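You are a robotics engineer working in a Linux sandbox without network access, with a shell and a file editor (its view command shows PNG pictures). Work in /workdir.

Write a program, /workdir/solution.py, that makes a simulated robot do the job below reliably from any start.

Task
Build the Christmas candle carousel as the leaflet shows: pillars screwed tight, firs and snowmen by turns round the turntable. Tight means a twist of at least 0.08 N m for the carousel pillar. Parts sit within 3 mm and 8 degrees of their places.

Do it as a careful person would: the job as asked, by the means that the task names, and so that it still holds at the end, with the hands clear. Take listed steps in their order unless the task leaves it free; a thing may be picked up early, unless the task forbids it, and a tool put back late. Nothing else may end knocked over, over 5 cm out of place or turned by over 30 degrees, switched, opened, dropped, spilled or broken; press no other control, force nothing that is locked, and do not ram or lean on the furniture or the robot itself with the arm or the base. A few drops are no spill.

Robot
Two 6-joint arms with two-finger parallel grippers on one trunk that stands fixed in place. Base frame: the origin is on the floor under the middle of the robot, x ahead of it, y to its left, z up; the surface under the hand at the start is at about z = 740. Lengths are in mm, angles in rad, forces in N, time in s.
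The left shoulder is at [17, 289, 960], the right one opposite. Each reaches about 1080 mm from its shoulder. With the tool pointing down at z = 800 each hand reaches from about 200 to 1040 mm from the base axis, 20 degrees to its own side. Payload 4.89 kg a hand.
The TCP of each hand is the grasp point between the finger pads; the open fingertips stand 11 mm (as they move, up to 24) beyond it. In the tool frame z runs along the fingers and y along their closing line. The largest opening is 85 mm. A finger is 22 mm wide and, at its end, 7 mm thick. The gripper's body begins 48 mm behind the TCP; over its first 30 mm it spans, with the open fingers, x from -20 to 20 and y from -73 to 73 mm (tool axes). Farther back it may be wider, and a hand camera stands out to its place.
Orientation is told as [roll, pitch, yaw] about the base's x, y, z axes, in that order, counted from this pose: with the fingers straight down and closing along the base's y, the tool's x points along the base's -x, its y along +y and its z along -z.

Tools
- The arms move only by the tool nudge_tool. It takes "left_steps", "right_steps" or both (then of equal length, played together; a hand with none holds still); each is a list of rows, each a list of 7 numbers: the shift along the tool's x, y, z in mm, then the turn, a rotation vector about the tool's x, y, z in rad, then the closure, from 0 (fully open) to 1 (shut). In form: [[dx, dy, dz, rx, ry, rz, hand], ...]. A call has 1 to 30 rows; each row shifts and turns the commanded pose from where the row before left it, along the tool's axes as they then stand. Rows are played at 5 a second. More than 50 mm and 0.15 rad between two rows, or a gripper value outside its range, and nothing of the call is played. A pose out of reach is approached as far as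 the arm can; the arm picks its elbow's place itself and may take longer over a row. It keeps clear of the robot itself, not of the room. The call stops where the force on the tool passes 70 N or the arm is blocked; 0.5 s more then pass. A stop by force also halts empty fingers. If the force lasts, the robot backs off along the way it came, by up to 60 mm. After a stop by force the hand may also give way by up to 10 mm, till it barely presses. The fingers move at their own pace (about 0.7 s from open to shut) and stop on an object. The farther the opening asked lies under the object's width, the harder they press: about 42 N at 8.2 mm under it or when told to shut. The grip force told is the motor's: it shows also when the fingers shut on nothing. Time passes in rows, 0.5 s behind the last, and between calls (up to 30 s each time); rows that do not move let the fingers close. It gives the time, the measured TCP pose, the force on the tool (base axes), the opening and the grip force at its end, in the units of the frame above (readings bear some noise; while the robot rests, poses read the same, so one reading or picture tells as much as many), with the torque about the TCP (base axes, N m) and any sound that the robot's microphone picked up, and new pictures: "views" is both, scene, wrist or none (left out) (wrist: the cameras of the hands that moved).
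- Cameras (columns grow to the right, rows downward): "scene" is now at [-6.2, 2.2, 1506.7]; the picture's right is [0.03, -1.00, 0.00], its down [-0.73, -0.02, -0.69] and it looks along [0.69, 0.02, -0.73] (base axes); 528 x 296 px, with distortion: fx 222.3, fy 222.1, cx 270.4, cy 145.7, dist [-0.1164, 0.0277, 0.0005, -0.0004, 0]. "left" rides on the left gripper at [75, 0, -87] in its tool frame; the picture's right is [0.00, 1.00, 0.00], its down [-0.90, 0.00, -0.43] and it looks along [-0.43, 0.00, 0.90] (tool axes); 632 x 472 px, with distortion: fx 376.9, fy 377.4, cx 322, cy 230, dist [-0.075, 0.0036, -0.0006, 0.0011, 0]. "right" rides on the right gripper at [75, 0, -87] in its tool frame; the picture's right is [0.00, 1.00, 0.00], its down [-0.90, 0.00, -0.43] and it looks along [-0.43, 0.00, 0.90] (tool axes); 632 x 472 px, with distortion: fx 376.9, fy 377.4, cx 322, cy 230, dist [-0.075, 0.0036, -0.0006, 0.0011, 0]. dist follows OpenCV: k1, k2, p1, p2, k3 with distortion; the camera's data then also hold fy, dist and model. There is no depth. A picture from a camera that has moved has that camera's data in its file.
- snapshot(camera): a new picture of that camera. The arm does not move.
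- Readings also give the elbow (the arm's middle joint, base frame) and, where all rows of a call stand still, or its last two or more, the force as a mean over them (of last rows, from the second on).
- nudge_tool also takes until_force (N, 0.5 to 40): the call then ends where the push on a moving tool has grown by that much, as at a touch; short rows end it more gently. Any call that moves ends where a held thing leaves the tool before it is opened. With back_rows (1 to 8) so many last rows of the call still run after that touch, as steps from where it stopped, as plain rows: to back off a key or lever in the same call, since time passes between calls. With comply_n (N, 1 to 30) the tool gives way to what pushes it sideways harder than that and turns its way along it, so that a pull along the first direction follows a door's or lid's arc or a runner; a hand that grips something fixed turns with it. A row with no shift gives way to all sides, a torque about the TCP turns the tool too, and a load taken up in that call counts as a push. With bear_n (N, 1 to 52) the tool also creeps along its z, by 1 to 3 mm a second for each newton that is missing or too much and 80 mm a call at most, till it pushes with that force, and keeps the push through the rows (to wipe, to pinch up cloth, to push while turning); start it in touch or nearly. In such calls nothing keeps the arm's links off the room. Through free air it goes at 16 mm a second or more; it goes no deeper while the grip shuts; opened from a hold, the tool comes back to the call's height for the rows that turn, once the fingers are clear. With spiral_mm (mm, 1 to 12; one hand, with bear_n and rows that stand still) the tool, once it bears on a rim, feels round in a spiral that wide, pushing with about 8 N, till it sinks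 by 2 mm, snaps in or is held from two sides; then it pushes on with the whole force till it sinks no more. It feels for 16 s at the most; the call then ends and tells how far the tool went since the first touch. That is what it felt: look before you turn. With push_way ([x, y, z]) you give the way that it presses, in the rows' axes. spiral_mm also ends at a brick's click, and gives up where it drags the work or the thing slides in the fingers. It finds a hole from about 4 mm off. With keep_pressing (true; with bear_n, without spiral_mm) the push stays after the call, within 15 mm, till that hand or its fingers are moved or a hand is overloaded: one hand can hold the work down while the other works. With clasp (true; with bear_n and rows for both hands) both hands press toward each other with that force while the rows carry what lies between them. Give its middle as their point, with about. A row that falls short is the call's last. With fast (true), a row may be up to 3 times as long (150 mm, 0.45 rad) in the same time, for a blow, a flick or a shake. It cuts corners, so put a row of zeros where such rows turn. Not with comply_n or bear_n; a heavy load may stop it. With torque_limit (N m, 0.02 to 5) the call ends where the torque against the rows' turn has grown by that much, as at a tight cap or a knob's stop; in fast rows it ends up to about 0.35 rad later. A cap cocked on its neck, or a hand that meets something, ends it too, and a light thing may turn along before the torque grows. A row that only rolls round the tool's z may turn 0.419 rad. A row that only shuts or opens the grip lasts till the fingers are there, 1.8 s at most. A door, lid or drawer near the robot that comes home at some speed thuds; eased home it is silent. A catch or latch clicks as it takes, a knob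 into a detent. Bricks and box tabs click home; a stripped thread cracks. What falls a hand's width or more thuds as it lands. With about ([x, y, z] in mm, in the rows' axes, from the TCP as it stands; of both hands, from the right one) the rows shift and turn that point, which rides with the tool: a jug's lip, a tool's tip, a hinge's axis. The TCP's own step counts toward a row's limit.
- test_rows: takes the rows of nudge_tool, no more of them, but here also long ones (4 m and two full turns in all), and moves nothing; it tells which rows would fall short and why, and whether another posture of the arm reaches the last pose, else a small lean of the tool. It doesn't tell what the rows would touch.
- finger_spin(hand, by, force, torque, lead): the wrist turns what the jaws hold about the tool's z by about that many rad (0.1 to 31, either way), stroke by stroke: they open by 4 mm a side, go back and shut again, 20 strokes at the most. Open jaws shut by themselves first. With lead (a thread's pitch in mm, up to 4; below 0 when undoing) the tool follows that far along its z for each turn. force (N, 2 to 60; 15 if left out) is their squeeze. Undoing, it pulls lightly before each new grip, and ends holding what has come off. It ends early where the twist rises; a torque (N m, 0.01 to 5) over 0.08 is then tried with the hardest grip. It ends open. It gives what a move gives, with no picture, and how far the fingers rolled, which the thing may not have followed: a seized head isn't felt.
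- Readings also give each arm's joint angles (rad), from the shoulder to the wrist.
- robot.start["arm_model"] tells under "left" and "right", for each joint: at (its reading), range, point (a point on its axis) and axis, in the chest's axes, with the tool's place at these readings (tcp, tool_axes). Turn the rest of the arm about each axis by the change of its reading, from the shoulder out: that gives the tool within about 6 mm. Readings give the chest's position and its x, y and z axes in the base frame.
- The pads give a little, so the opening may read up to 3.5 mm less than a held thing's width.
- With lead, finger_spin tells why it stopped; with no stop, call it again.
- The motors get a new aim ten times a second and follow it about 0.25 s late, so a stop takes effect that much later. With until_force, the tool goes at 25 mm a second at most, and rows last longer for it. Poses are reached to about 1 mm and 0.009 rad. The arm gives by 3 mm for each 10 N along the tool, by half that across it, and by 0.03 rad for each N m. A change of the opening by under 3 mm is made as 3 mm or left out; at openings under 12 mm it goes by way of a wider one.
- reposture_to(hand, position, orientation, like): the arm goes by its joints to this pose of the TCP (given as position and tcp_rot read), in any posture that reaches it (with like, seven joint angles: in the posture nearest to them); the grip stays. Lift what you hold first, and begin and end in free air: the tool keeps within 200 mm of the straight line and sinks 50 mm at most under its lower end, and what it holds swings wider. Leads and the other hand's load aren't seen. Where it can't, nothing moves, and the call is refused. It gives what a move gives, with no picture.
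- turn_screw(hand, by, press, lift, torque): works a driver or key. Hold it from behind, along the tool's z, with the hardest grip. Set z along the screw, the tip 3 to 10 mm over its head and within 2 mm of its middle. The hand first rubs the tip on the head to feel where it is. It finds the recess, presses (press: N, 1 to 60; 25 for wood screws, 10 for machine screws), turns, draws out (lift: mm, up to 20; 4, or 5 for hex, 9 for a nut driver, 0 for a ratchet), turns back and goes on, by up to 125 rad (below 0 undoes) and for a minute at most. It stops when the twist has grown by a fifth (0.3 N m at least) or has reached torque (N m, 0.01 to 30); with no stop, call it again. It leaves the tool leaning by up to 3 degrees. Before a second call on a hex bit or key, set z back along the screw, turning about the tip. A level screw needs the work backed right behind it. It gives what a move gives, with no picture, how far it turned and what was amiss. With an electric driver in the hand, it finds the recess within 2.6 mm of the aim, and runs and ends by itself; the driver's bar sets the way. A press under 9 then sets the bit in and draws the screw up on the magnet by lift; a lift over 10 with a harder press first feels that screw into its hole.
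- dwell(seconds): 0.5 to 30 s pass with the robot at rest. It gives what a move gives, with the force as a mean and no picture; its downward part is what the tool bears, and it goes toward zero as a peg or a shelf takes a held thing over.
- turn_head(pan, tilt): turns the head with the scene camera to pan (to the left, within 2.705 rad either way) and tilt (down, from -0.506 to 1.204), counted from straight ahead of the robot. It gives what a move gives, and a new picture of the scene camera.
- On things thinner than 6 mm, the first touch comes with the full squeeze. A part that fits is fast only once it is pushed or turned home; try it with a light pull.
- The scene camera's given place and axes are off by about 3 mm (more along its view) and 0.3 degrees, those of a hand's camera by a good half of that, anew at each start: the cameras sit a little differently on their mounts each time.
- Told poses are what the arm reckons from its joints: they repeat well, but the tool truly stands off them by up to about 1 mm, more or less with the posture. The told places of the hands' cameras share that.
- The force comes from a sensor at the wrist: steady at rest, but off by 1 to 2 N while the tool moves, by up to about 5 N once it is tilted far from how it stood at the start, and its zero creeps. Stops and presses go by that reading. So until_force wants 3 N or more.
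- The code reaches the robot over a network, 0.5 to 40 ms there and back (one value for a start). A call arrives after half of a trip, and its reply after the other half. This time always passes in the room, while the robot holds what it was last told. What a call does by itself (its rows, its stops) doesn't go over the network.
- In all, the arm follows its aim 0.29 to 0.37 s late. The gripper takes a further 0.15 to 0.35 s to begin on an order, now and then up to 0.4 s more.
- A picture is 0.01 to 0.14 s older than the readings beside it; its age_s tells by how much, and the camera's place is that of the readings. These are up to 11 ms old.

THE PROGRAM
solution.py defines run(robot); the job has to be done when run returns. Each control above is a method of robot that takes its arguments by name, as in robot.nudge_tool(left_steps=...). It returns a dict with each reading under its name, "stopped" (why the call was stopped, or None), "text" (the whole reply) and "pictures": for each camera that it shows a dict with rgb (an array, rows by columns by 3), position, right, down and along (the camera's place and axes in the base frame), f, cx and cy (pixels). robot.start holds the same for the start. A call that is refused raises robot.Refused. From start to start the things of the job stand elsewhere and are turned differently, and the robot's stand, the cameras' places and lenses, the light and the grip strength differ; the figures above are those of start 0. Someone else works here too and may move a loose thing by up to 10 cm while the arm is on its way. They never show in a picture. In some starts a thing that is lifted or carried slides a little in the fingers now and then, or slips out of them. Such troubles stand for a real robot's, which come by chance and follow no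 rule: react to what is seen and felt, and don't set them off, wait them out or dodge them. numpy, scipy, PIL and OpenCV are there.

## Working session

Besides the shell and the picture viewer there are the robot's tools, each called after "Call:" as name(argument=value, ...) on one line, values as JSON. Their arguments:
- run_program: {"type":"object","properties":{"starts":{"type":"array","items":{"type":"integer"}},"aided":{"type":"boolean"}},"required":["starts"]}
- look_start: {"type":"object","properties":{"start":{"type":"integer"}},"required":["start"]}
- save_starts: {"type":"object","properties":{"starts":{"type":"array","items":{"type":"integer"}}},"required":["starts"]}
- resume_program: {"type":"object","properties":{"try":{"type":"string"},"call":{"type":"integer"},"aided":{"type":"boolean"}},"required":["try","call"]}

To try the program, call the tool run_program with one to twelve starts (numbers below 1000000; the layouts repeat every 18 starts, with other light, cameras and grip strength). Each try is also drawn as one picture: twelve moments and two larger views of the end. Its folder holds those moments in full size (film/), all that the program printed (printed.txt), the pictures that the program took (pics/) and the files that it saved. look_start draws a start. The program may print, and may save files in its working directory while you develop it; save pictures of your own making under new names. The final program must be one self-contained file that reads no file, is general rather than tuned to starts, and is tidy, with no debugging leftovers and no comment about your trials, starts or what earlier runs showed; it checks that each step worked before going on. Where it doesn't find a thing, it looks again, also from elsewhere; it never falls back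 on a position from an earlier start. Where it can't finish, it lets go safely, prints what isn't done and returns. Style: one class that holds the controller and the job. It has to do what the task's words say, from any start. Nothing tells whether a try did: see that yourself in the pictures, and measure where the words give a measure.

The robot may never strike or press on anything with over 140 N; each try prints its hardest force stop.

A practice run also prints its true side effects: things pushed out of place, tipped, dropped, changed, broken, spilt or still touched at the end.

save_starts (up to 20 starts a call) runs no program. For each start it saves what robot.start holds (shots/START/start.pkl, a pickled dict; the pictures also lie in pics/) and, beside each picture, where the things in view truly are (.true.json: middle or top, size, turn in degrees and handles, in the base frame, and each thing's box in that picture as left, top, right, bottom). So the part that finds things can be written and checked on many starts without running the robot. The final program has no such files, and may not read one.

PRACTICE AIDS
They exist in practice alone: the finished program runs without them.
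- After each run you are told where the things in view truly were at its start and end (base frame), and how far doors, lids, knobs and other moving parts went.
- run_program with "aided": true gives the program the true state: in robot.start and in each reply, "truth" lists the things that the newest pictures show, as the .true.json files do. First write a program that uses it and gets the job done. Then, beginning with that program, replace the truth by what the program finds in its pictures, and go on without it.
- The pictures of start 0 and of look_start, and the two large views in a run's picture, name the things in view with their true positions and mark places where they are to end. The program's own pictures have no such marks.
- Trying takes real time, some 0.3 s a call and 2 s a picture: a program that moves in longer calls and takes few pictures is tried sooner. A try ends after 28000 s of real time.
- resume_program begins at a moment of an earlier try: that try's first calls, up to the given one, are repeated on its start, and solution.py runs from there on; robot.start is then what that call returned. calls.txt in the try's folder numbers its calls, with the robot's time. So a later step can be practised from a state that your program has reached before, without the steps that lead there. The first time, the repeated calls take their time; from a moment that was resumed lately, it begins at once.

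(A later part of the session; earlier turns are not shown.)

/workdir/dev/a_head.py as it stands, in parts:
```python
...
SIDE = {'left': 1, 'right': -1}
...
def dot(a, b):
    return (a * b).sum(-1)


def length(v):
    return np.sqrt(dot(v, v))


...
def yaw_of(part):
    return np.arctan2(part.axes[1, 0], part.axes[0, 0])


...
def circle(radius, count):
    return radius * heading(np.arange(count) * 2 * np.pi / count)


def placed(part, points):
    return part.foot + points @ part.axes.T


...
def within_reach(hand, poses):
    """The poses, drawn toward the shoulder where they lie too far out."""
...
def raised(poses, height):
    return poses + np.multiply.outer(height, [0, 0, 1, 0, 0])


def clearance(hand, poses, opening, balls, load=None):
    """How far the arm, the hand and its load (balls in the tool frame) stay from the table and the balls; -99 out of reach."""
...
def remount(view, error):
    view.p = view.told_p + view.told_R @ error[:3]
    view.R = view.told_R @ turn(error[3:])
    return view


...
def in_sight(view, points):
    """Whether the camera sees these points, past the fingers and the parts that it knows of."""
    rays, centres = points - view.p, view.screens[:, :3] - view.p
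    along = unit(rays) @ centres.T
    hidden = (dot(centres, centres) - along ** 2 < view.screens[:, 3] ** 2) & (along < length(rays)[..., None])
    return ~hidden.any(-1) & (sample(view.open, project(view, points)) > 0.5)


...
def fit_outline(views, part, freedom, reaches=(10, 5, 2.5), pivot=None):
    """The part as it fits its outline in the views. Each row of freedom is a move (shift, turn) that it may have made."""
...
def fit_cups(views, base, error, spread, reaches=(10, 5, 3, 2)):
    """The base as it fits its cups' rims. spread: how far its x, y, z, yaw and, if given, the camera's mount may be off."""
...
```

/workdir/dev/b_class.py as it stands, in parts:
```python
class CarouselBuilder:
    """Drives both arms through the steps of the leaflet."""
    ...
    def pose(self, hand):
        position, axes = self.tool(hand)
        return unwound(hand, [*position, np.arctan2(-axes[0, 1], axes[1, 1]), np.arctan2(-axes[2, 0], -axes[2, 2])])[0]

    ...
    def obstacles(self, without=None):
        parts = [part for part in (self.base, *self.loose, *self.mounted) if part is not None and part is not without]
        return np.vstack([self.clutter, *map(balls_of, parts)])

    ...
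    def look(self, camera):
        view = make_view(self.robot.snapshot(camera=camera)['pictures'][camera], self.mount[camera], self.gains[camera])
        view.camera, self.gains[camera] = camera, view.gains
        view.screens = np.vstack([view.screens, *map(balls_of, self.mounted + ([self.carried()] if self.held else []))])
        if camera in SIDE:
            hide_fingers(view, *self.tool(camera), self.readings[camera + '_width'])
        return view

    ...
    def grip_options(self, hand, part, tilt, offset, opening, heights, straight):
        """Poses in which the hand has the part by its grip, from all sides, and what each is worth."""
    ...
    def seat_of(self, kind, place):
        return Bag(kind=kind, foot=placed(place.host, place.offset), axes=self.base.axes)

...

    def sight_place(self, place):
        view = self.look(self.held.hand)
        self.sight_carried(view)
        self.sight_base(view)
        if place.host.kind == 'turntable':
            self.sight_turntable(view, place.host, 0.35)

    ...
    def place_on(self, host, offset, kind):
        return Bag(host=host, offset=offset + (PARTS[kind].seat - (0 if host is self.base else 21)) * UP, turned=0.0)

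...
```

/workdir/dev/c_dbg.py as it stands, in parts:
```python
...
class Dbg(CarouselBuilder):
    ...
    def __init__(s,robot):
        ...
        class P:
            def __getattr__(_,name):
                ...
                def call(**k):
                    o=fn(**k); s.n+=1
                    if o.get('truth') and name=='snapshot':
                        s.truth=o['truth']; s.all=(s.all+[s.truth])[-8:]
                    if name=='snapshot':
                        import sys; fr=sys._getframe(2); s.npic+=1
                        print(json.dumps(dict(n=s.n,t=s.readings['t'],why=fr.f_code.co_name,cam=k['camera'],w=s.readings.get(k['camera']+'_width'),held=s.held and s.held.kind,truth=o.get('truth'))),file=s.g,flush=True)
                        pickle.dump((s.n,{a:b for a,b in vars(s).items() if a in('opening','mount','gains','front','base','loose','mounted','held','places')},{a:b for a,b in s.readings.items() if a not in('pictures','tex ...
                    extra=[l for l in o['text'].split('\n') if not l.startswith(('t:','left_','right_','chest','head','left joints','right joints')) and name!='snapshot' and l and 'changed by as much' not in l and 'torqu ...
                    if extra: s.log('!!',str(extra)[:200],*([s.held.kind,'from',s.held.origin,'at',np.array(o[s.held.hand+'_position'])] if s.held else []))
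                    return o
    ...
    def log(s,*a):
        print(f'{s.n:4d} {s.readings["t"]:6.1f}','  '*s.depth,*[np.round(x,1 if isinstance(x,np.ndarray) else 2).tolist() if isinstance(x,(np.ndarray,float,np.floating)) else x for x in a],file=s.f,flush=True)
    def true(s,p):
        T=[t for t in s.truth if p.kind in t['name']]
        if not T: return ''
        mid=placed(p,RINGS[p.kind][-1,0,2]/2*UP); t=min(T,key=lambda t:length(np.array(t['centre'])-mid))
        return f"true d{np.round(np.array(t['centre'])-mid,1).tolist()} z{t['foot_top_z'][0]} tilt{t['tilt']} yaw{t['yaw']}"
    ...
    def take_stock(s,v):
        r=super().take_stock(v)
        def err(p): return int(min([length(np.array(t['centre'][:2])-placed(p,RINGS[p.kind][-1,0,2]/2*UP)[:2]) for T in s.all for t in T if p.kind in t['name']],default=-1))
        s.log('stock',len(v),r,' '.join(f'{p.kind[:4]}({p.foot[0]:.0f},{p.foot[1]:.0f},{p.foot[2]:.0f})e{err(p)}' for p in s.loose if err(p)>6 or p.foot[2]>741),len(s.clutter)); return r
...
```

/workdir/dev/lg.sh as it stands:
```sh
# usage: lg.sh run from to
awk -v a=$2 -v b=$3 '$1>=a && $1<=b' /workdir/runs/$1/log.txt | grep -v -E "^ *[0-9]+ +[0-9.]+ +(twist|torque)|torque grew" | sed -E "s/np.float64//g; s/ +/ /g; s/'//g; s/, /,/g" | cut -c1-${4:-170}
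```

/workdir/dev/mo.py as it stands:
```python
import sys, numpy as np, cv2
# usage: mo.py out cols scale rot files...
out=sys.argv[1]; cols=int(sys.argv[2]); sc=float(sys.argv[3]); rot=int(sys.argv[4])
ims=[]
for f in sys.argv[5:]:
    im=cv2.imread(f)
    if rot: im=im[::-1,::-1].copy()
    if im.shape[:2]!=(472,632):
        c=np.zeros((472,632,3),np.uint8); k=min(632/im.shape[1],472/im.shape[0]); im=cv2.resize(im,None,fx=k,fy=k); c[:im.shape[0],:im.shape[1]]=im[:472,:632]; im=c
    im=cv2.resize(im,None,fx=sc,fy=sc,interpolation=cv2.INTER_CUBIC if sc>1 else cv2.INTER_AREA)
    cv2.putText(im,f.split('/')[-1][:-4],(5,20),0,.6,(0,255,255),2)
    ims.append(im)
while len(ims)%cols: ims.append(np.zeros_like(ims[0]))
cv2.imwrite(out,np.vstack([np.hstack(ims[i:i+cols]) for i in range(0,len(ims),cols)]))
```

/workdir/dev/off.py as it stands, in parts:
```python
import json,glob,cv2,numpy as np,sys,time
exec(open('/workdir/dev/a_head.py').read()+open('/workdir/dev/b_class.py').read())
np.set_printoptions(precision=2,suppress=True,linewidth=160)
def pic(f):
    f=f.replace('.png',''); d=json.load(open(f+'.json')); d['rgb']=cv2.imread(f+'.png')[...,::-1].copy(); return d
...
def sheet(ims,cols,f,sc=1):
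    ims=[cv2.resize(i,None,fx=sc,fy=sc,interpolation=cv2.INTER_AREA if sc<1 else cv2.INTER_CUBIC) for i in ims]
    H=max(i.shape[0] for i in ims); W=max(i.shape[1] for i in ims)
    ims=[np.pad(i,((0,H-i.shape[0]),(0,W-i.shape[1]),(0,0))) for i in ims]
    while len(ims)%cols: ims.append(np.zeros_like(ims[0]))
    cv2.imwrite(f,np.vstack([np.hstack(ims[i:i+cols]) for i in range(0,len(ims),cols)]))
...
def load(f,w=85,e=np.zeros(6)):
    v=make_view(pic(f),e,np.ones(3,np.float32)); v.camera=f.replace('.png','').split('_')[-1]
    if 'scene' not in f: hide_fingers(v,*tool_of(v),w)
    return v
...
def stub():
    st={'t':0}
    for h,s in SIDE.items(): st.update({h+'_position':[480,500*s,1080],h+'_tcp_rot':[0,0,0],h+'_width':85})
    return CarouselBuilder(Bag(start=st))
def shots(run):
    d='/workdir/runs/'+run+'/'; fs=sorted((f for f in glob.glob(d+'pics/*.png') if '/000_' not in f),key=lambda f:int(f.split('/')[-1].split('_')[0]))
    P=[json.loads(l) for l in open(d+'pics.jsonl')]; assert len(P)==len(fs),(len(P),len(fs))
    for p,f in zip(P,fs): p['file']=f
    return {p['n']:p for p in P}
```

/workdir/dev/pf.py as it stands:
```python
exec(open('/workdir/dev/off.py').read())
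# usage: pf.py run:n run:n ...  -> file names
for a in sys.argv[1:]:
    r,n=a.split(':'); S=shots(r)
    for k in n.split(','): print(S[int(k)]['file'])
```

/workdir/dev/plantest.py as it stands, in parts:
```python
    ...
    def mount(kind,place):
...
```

View /tmp/a.png

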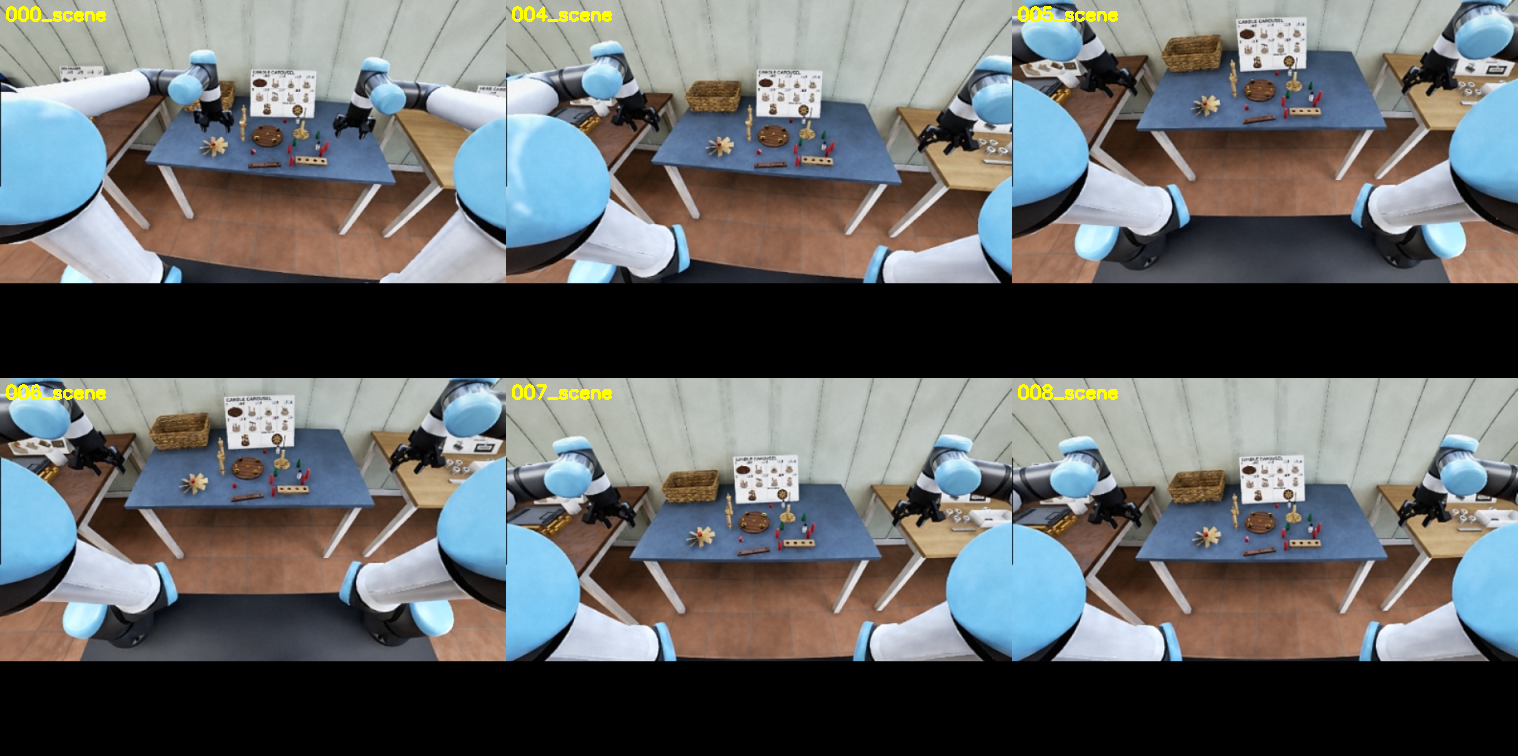

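```bash
cd /workdir && sh dev/lg.sh 015_start25 335 400 200; for s in 0 19 21 23 24 25 26 28 29 30; do echo -n "$s: "; grep -oE "'cup': [0-9.]+, 'shown': [0-9]+" runs/015_start$s/log.txt | awk '{printf "%s/%s ", $2,$4}' | sed 's/,//g; s/0\././g'; echo; done
```

```text
 336 662.5 settle 1 [-0.1,0.0,0.2]
 340 675.5 sink bridge 142.32 seat 143.5 entry 211
 343 678.0 STEP mount_part finial
 343 678.0 plan finial [570.0,135.0,740.0] (right,0,0,19.3,[0.65,1.57]) 2.08
 346 684.0 sight finial [570.0,135.7,740.0] moved [0.0,0.7,0.0] {out: 0.87} true d[-1.0,1.3,-0.4] z740.0 tilt0 yaw42.0
 348 688.6 settle 0 [0.0,0.0,0.8]
 351 691.7 held finial d [0.6,-0.4,-0.3] w 19.5 {out: 0.81} true d[-0.6,1.1,0.6] z778.0 tilt1 yaw41.0
 353 696.8 held finial d [0.8,-0.2,-1.4] w 19.5 {out: 0.79} true d[-0.4,0.6,1.7] z930.0 tilt1 yaw94.0
 353 696.8 base [686.5,-2.4,740.0] 91.29 moved [-0.1,-0.5,0.0] 0.07 {cup: 0.55,shown: 60}
 355 699.8 settle 1 [0.1,0.4,-0.3]
 356 702.9 sink finial 163.4 seat 155 entry 167
 357 702.9 !! [the right tool went since the first touch: [1.6,-10.9,0.2]] finial from [570.0,135.7,740.0] at [688.3,-79.4,926.8]
 357 719.9 feel finial 154.0 [1.7,-11.2,-9.4]
 360 723.3 STEP mount_part finial
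 360 723.3 plan finial [790.0,150.0,740.0] (left,0,0,18.9,[-0.13,-1.57]) 1.96
 364 734.0 sight finial [789.8,149.9,740.0] moved [-0.2,-0.1,0.0] {out: 0.87} true d[-1.8,0.1,-0.4] z740.0 tilt0 yaw-128.0
 366 738.6 settle 0 [-0.2,0.4,-0.3]
 369 741.5 held finial d [0.1,-0.4,-0.6] w 19.5 {out: 0.77} true d[-2.7,-0.4,0.6] z777.0 tilt1 yaw-128.0
 371 747.2 held finial d [0.8,-0.3,-0.1] w 19.5 {out: 0.7} true d[-1.6,1.0,0.4] z931.0 tilt1 yaw150.0
 371 747.2 base [686.5,-2.4,740.0] 91.29 moved [0.0,0.0,0.0] 0.0 {cup: 0.03,shown: 59}
 371 747.2 SETBACK the base is not where it was seen
 394 788.0 stock 8 [] 1653
 394 788.0 STEP mount_part finial
 394 788.0 plan finial [825.0,97.5,740.0] (left,0,0,18.9,[-0.26,-1.57]) 1.11
 398 800.0 sight finial [825.9,97.5,740.0] moved [0.9,-0.0,0.0] {out: 0.87} true d[-1.9,-0.5,-0.4] z740.0 tilt0 yaw149.0
 400 804.5 settle 0 [-0.3,-0.4,-0.7]
0: .96/480 .98/480 .98/130 .98/160 .99/158 1.0/160 1.0/148 .94/107 .98/142 1.0/146 1.0/86 1.0/160 .97/160 .95/110 1.0/144 .99/144 .94/102 .91/75 .56/66 .96/76 .82/66 .73/107 .75/60 .62/80 .28/102 .33/58 .44/59 .36/121 .56/59 
19: .96/480 .97/480 .98/120 1.0/141 1.0/139 .99/141 .99/138 .99/117 .97/160 .97/105 1.0/152 .97/160 1.0/97 1.0/152 1.0/160 .95/104 1.0/155 .99/153 .98/95 .93/72 .93/67 .97/73 .8/65 .34/113 .36/116 .46/119 .53/60 .43/60 .3/101 .24/97 .2/87 .3/94 
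21: .96/480 .96/480 1.0/120 1.0/160 1.0/120 .99/135 .95/153 .99/141 .99/145 .99/160 .69/101 1.0/160 .97/160 .74/82 1.0/160 .99/160 .74/104 1.0/160 .98/160 .73/82 .97/77 .96/75 .83/64 .81/63 
23: .97/480 .95/480 .9/120 .89/140 .86/133 .96/140 .96/108 .94/160 1.0/157 1.0/94 1.0/160 .94/160 .91/103 1.0/160 .96/160 1.0/94 1.0/160 .96/160 .97/99 .54/74 .37/59 .96/70 .86/65 .48/113 .67/64 .81/59 .52/98 .53/102 .53/97 .48/92 
24: .98/480 .98/480 1.0/80 1.0/160 .96/104 .99/144 .97/132 .99/160 .99/146 .83/107 1.0/160 1.0/160 .87/98 1.0/160 1.0/160 .82/104 1.0/160 .99/160 .88/98 .94/70 .53/80 .83/66 .82/65 .63/111 .84/58 .63/60 .25/114 .61/80 .47/66 .13/15 
25: .98/480 .99/480 1.0/135 .94/160 .95/114 .96/137 .97/154 .91/104 1.0/160 .99/160 .96/100 1.0/160 .96/160 .98/102 1.0/160 1.0/160 1.0/97 .57/80 .8/64 .97/75 .87/70 .58/101 .55/60 .03/59 .69/59 .5/92 .4/23 
26: .98/480 .97/480 .98/59 1.0/160 .91/99 .99/160 .97/58 1.0/128 .97/160 .98/104 1.0/160 1.0/160 .99/95 1.0/160 1.0/160 1.0/100 1.0/160 1.0/160 1.0/98 .64/108 .79/80 .84/67 .8/66 .46/112 .52/121 .78/51 .68/60 .57/60 .2/11 
28: .97/480 .98/480 1.0/80 1.0/160 1.0/94 1.0/154 1.0/111 .97/120 1.0/160 1.0/160 .99/92 1.0/160 1.0/160 1.0/90 1.0/160 .99/160 1.0/93 .66/99 
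29: .99/480 .94/480 1.0/80 1.0/160 .82/80 .97/160 .95/146 1.0/160 .99/146 .95/111 1.0/160 1.0/160 .99/96 1.0/160 1.0/160 .98/101 1.0/160 1.0/160 .94/102 .64/96 .48/75 .79/70 .78/67 .6/114 .8/60 .4/60 .41/110 .39/113 .65/54 
30: .98/480 .99/480 1.0/120 1.0/160 1.0/120 1.0/133 1.0/157 1.0/160 1.0/160 .93/110 1.0/160 1.0/160 1.0/90 1.0/160 1.0/160 .96/102 1.0/160 .99/160 .94/102 .94/77 .94/67 .95/75 .91/70 .62/102 .61/59 .62/76 .34/103 .41/109 .47/40 
```

```bash
cd /workdir && python3 dev/mo.py /tmp/a.png 3 0.8 1 $(python3 dev/pf.py 015_start0:411,458 015_start19:366,449 015_start24:425 015_start23:406)
```

```text
(no output)
```

View /tmp/a.png

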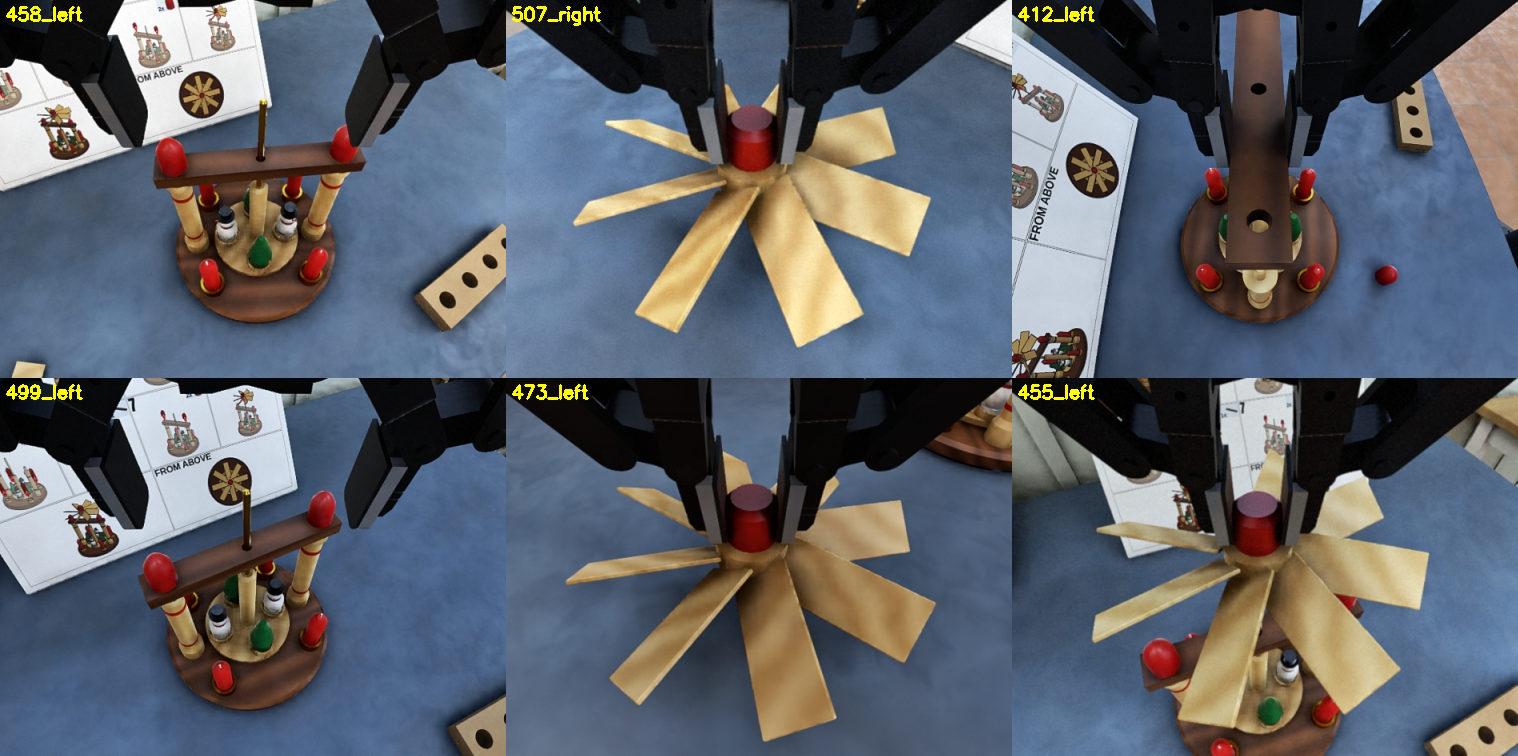

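```bash
cd /workdir && cat > dev/ins.py <<'E'
import sys,re,collections
R=collections.defaultdict(list)
for d in sys.argv[1:]:
    cur=None
    for l in open(d+'/log.txt'):
        m=re.search(r'^ *\d+ +(\S+) +sink (\w+) (\S+) seat (\S+)',l)
        if m: cur=[f'{float(m[3])-float(m[4]):.0f}']; R[m[2]].append(cur); t=float(m[1])
        m=re.search(r'^ *\d+ +(\S+) +feel (\w+) (\S+) \[(.*)\]',l)
        if m:
            v=[float(x) for x in m[4].split(',')]; cur.append(f'({v[2]:.0f},{(v[0]**2+v[1]**2)**.5:.0f},{float(m[1])-t:.0f}s)'); t=float(m[1])
for k,v in R.items(): print(k,' '.join(''.join(c) for c in v))
E
python3 dev/ins.py runs/015_start*; sh dev/lg.sh 015_start0 362 380; grep -h "twist\|torque" runs/015_start0/log.txt | head -40 | cut -c1-100
```

```text
pillar 0 0 0 -1 0 -0 0 1 -0 -0 -0 0 0 -1 -1 0 -0 0 0 -0 -1
turntable 1 1 1 0 0 -0 0 1 1 1
snowman -1 -1 -1 -1 -1 -1 -1 3(-6,5,18s) 2 -1 -1 -1 -1 -1 -1 -1 -1 -1 -1 -1
fir -1 3(-5,1,7s) -1 2 0 3(-5,3,18s) -2 -0 -2 3(-5,2,11s) -1 -2 -1 -1 -1 -1 3(-5,1,8s) 4(-5,1,4s) 2 2
candle -1 5(-13,5,7s) 10(-11,0,4s) 0 0 1 7(-13,3,7s) 0 11(-11,0,3s) 0 1 11(-11,0,3s) 9(-12,1,5s) 9(-12,2,5s) 0 1 1 7(-13,5,8s) 12(-11,0,4s) 8(-12,1,6s) 10(-13,2,6s) 9(-13,3,6s) -0 0 9(-13,7,15s) 8(-13,4,8s) -1 0 10(-11,0,3s) 0 1 1 0 0 10(-10,3,9s) 5(-13,3,9s) 11(-11,1,3s)
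bridge -1 67(-0,1,17s) 22(-23,2,5s) -1 -1 -1 -1 -2 -1
finial 0 12(-10,0,3s)(-0,12,14s) -0 -1 0 9(-10,1,4s) 0 9(-10,12,12s) 8(-9,11,17s) -0 -0 -1 -0 -0 -0 0
fan 1 0 1 -0 -0 0
 363 744.9 STEP mount_part finial
 363 744.9 plan finial [850.0,280.0,740.0] (left,0,0,18.8,[0.0,-1.83]) 0.49
 367 755.6 sight finial [848.0,279.1,740.0] moved [-2.0,-0.9,0.0] {out: 0.87} true d[1.0,-0.1,-0.4] z740.0 tilt0 yaw-177.0
 369 760.3 settle 0 [0.4,-0.4,-0.7]
 371 763.0 SETBACK the fingers did not close on the finial
  57  121.2    twist 5.4 5.4 press 0.7 0.05
  62  132.7    twist 5.4 5.4 press 0.5 0.02
  67  144.3    twist 5.4 5.4 press -0.1 0.04
  72  154.9    twist 5.4 5.4 press -0.1 0.04
  77  164.2    twist 2.73 2.74 press 0.3 0.05
  80  172.5    twist 1.14 0.82 press 5.8 -0.12
  81  173.5    torque -0.11
  83  175.8    torque 0.03
 110  227.8    twist 5.4 5.4 press 1.1 0.04
 115  238.5    twist 5.4 5.39 press 0.6 0.03
 120  249.3    twist 5.4 5.4 press 0.6 0.03
 125  261.1    twist 5.4 5.4 press 0.4 0.02
 130  271.3    twist 2.75 2.75 press 0.6 0.04
 133  280.3    twist 1.14 0.81 press 7.1 -0.14
 134  281.3    torque -0.14
 136  283.6    torque 0.01
 182  375.3    twist 1.61 1.61 press 0.6 0.02
 210  427.8    twist 1.56 1.57 press 0.4 -0.01
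 237  482.2    twist 1.59 1.59 press 0.2 0.02
```

```bash
cd /workdir && sed -i "s/'mounted','held','places')/'mounted','held','places','clutter')/" dev/c_dbg.py && cat >> dev/off.py <<'E'
import pickle
def states(run):
    f=open('/workdir/runs/'+run+'/states.pkl','rb'); R={}
    while True:
        try: n,a,r=pickle.load(f)
        except EOFError: return R
        R[n]=(a,r)
def at(run,n,S=None,P=None):
    S=S or states(run); P=P or shots(run); a,r=S[n]
    b=CarouselBuilder(Bag(start=r,snapshot=lambda camera:{'pictures':{camera:pic(P[n]['file'])}})); vars(b).update(a); return b,b.look(P[n]['cam'])
def restock(run,b):
    S=states(run); P=shots(run); ns=[n for n in P if P[n]['why'] in('overview','look_from')][:14]
    V=[remount(at(run,n,S,P)[1],b.mount[P[n]['cam']]) for n in ns]
    c=stub(); c.front=b.front; c.take_stock(V); b.clutter,b.room=c.clutter,c.room; return V
def topview(b,f,extra=()):
    im=np.full((800,1300,3),255,np.uint8)
    for B,c in((b.obstacles(),None),*extra):
        for x,y,z,r in B[B[:,2].argsort()]:
            h=int(np.clip((z-740)*1.2,0,255)); cv2.circle(im,(int(650-y),int(1200-x)),int(r),c or (255-h,120,h),1 if c else -1)
    cv2.imwrite(f,im)
E
cat > /tmp/t.py <<'E'
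exec(open('/workdir/dev/off.py').read())
run='015_start21'; S=states(run); P=shots(run); n=[k for k in P if k<368][-1]; b,v=at(run,n,S,P); restock(run,b)
p=[p for p in b.loose if p.kind=='bridge'][0]; print(p.foot,yaw_of(p),b.base.foot,yaw_of(b.base))
goal=b.seat_of('bridge',b.place_on(b.base,np.zeros(3),'bridge'))
for hand in SIDE:
  for tilt in (0,.3,-.4):
    for off in (30,-30):
        a,w=b.grip_options(hand,p,tilt,off,37,(0,15,35,60,90),15); a2,w2=b.grip_options(hand,goal,tilt,off,33,(0,34,73,93,120,150),73)
        print(hand,tilt,off,w,clearance(hand,a,37,b.obstacles(p)),w2)
topview(b,'/tmp/a1.png')
run='015_start28'; S=states(run); P=shots(run); n=[k for k in P if k<319][-1]; b,v=at(run,n,S,P); restock(run,b)
p=b.pose('left'); print(p,b.readings['left_width'],b.pose('right'))
for h in range(0,200,10): q=within_reach('left',raised(p,h)); print(h,q[0,:3],clearance('left',q,25,b.obstacles()))
topview(b,'/tmp/a2.png')
sheet([cv2.imread('/tmp/a1.png'),cv2.imread('/tmp/a2.png')],2,'/tmp/a.png',.55)
E
python3 /tmp/t.py
```

```text
[ 492.5 -115.   740. ] 1.5707963267948963 [687.56 112.71 740.  ] 0.06667328916263894
left 0 30 [-inf -inf] [ -8. -11.] [11.76 10.02]
left 0 -30 [-inf -inf] [-11.  -8.] [11.78 10.04]
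left 0.3 30 [-inf -inf] [ -8. -11.] [11.73 10.  ]
left 0.3 -30 [-inf -inf] [-11.    -8.71] [2.57 0.83]
left -0.4 30 [-inf -inf] [ -9.38 -11.  ] [ 1.69 -0.04]
left -0.4 -30 [-inf -inf] [-11.  -8.] [11.81 10.08]
right 0 30 [-inf -inf] [ -8. -11.] [11.66  9.12]
right 0 -30 [-inf -inf] [-11.  -8.] [10.68 10.14]
right 0.3 30 [-inf -inf] [ -8. -11.] [11.62  -inf]
right 0.3 -30 [-inf -inf] [-11.    -8.71] [ 2.46 -1.82]
right -0.4 30 [-inf -inf] [ -9.38 -11.  ] [-inf 0.06]
right -0.4 -30 [-inf -inf] [-11.  -8.] [ -inf 10.19]
[846.5   83.5  859.8   -1.18   0.5 ] 24.5 [ 479.2 -499.4 1079.     0.    -0. ]
0 [846.5  83.5 859.8] [2.73]
10 [846.5  83.5 869.8] [4.13]
20 [846.5  83.5 879.8] [2.93]
30 [846.5  83.5 889.8] [3.63]
40 [846.5  83.5 899.8] [3.41]
50 [846.5  83.5 909.8] [3.18]
60 [846.5  83.5 919.8] [4.14]
70 [846.5  83.5 929.8] [7.88]
80 [846.5  83.5 939.8] [11.71]
90 [846.5  83.5 949.8] [17.16]
100 [846.5  83.5 959.8] [21.07]
110 [846.5  83.5 969.8] [24.61]
120 [846.5  83.5 979.8] [29.77]
130 [846.5  83.5 989.8] [35.56]
140 [846.5  83.5 999.8] [40.27]
150 [ 846.5   83.5 1009.8] [44.31]
160 [ 846.5   83.5 1019.8] [49.18]
170 [ 846.5   83.5 1029.8] [55.17]
180 [ 846.5   83.5 1039.8] [60.]
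190 [ 846.5   83.5 1049.8] [60.]
```

View /tmp/a.png

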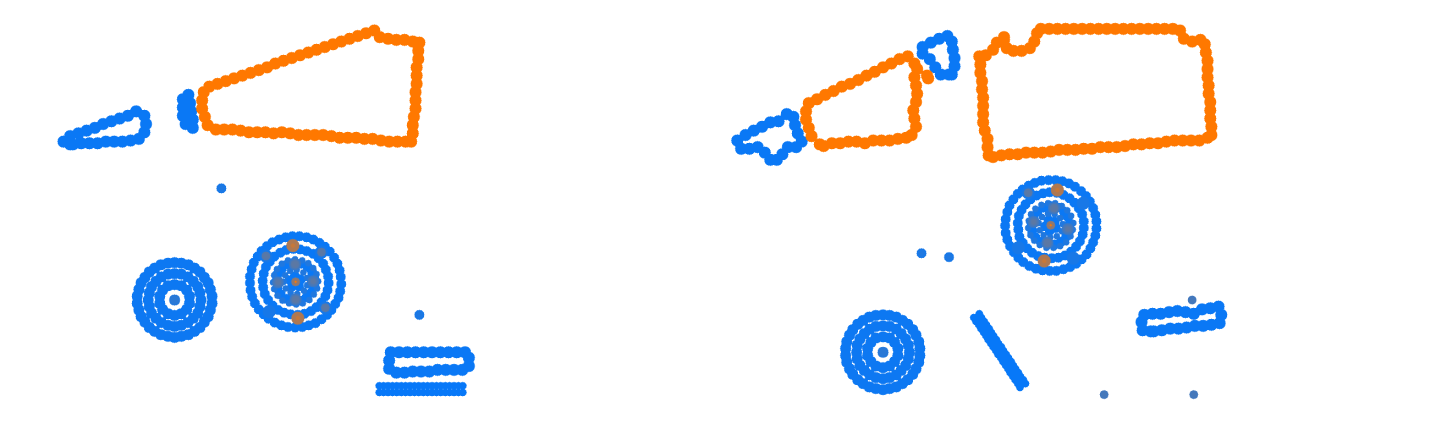

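```bash
cd /workdir && cat > /tmp/t.py <<'E'
exec(open('/workdir/dev/off.py').read())
ims=[]
for run in('015_start21',):
  S=states(run); P=shots(run)
  for n in [k for k in P if P[k]['why']=='overview'][-4:][::3]:
    b,v=at(run,n,S,P); ims.append(np.clip(v.rgb[::-1,::-1,::-1],0,255).astype(np.uint8))
    print([(t['name'],t['centre'],t['size'],t['yaw']) for t in P[n]['truth'] if 'holder' in t['name'] or 'bridge' in t['name']])
sheet(ims,2,'/tmp/a.png')
E
python3 /tmp/t.py; python3 - <<'E'
import json,glob,numpy as np
# gap between bridge and other things over the layouts
for f in sorted(glob.glob('/workdir/shots/*/pics/*scene.true.json'))[:40]:
    T=json.load(open(f)); T=T if isinstance(T,list) else T.get('things',T)
    br=[t for t in T if 'bridge' in t['name']]; ra=[t for t in T if 'holder' in t['name']]
    if br and ra:
        c=np.array(br[0]['centre'][:2]); d=np.array(ra[0]['centre'][:2])-c
        print(f.split('/')[3],c,br[0]['yaw'],d,ra[0]['yaw'],ra[0]['size'],end=' | ')
E
```

```text
[('carousel bridge', [492.0, -117.0, 746.0], [164.0, 24.0, 12.0], 88.0)]
[('carousel bridge', [492.0, -117.0, 746.0], [164.0, 24.0, 12.0], 88.0)]
```

View /tmp/a.png

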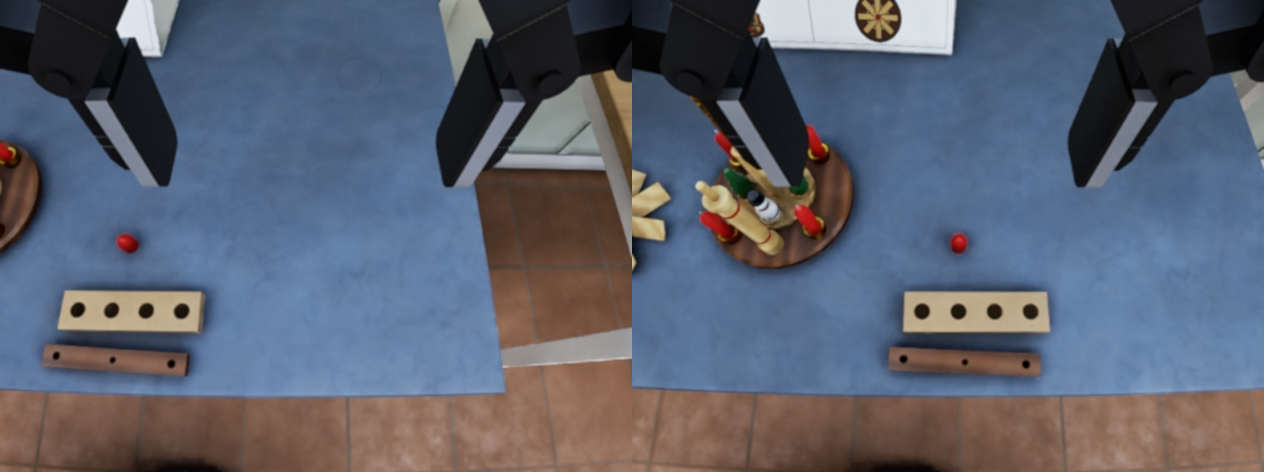

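```bash
cd /workdir && cp dev/a_head.py dev/old_a2.py && cp dev/b_class.py dev/old_b2.py && python3 - <<'E'
s=open('/workdir/dev/a_head.py').read()
s=s.replace("""    hidden = (dot(centres, centres) - along ** 2 < view.screens[:, 3] ** 2) & (along < length(rays)[..., None])""",
"""    hidden = (dot(centres, centres) - along ** 2 < view.screens[:, 3] ** 2) & (along < length(rays)[..., None] - 6)""")
open('/workdir/dev/a_head.py','w').write(s)
E
cat > /tmp/t.py <<'E'
exec(open('/workdir/dev/off.py').read())
def outline2(view,part,_o=outline):
    p,n=_o(view,part); k=in_sight(view,placed(part,p)) if len(p) else []
    return p[k],n[k]
outline=outline2
for run in sys.argv[1:]:
  S=states(run); P=shots(run); out=[]
  ns=[k for k in P if P[k]['why']=='sight_place' or (P[k]['why']=='look_from' and k>60)]
  for n in ns[::2]+ns[-3:]:
    b,v=at(run,n,S,P); t=time.time()
    tot=len(outline(v,b.base)[0])
    r=fit_outline([v],b.base,np.diag([10,10,0,0,0,0])[:2],(18,10,5,2.5)); c=fit_cups([v],b.base,b.mount[v.camera],[4,4,.3,.03])
    out.append(f'{(b.held.kind[:3] if b.held else "-")} {tot} {r.support:.2f}/{c.support:.2f} d{length((r.foot-c.foot)[:2]):.1f}'.replace('0.','.'))
  print(run,' | '.join(out),round(time.time()-t,2))
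E
python3 /tmp/t.py 015_start0 015_start19 015_start25 & python3 /tmp/t.py 015_start23 015_start24 015_start26; wait
```

```text
015_start23 pil 293 .81/.90 d.2 | pil 240 .82/.86 d.2 | tur 170 .78/.96 d.1 | fir 308 .84/.91 d.8 | fir 305 .79/.97 d.7 | can 218 .84/.37 d1.1 | can 234 .90/.86 d.7 | fin 221 .74/.67 d.4 | - 187 .78/.53 d.4 | - 188 .73/.53 d.4 | fan 54 .78/.37 d.1 | fan 57 .75/.17 d.5 | fan 54 .78/.37 d.1 | - 189 .86/.48 d.9 | fan 57 .75/.17 d.5 0.07
015_start24 pil 210 .81/1.00 d.4 | pil 222 .74/.96 d.6 | tur 252 .77/.97 d.2 | fir 295 .71/.87 d.8 | fir 298 .71/.88 d.8 | can 251 .80/.53 d2.4 | can 233 .83/.82 d.8 | fin 143 .92/.84 d.4 | - 230 .82/.07 d17.8 | - 195 .75/.47 d.9 | - 238 .81/.62 d.5 | - 195 .75/.47 d.9 | fan 59 .69/.13 d.5 0.07
015_start26 pil 138 .54/.98 d.5 | pil 232 .60/.91 d2.8 | tur 206 .74/.97 d.1 | fir 296 .77/.99 d.6 | fir 300 .77/1.00 d.6 | can 247 .90/.79 d1.1 | can 223 .87/.80 d.9 | bri 225 .93/.52 d.2 | fin 204 .80/.68 d.7 | fan 52 .71/.20 d.3 | fin 204 .80/.68 d.7 | - 182 .83/.57 d1.0 | fan 52 .71/.20 d.3 0.11
015_start0 pil 300 .88/.98 d.1 | pil 296 .85/.99 d.2 | tur 277 .85/1.00 d.2 | fir 285 .91/1.00 d.7 | fir 289 .81/.94 d.9 | can 230 .81/.56 d.9 | can 229 .85/.82 d1.0 | fin 150 .90/.75 d.0 | - 190 .64/.06 d13.8 | - 191 .86/.44 d.7 | fan 75 .84/.56 d.2 | - 191 .86/.44 d.7 | - 192 .85/.36 d1.3 | fan 75 .84/.56 d.2 0.07
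015_start19 pil 292 .83/.98 d.2 | pil 243 .81/1.00 d.1 | tur 225 .80/.99 d.1 | fir 292 .77/1.00 d.7 | fir 299 .77/.98 d1.0 | can 187 .89/.93 d.1 | can 221 .86/.80 d1.0 | bri 211 .91/.36 d.2 | fin 201 .81/.53 d.6 | - 184 .76/.29 d.8 | - 188 .72/.17 d.9 | - 185 .89/.24 d1.4 | - 188 .72/.17 d.9 | - 186 .85/.30 d1.5 0.08
015_start25 pil 278 .78/1.00 d.1 | pil 264 .85/.95 d.3 | tur 263 .86/.97 d.3 | fir 302 .81/.96 d.8 | fir 302 .84/1.00 d.8 | can 222 .85/.80 d.7 | can 226 .87/.87 d1.0 | fin 205 .90/.55 d1.0 | fin 202 .84/.69 d.9 | fan 57 .75/.40 d.1 | fin 202 .84/.69 d.9 | - 185 .77/.51 d.4 | fan 57 .75/.40 d.1 0.09
```

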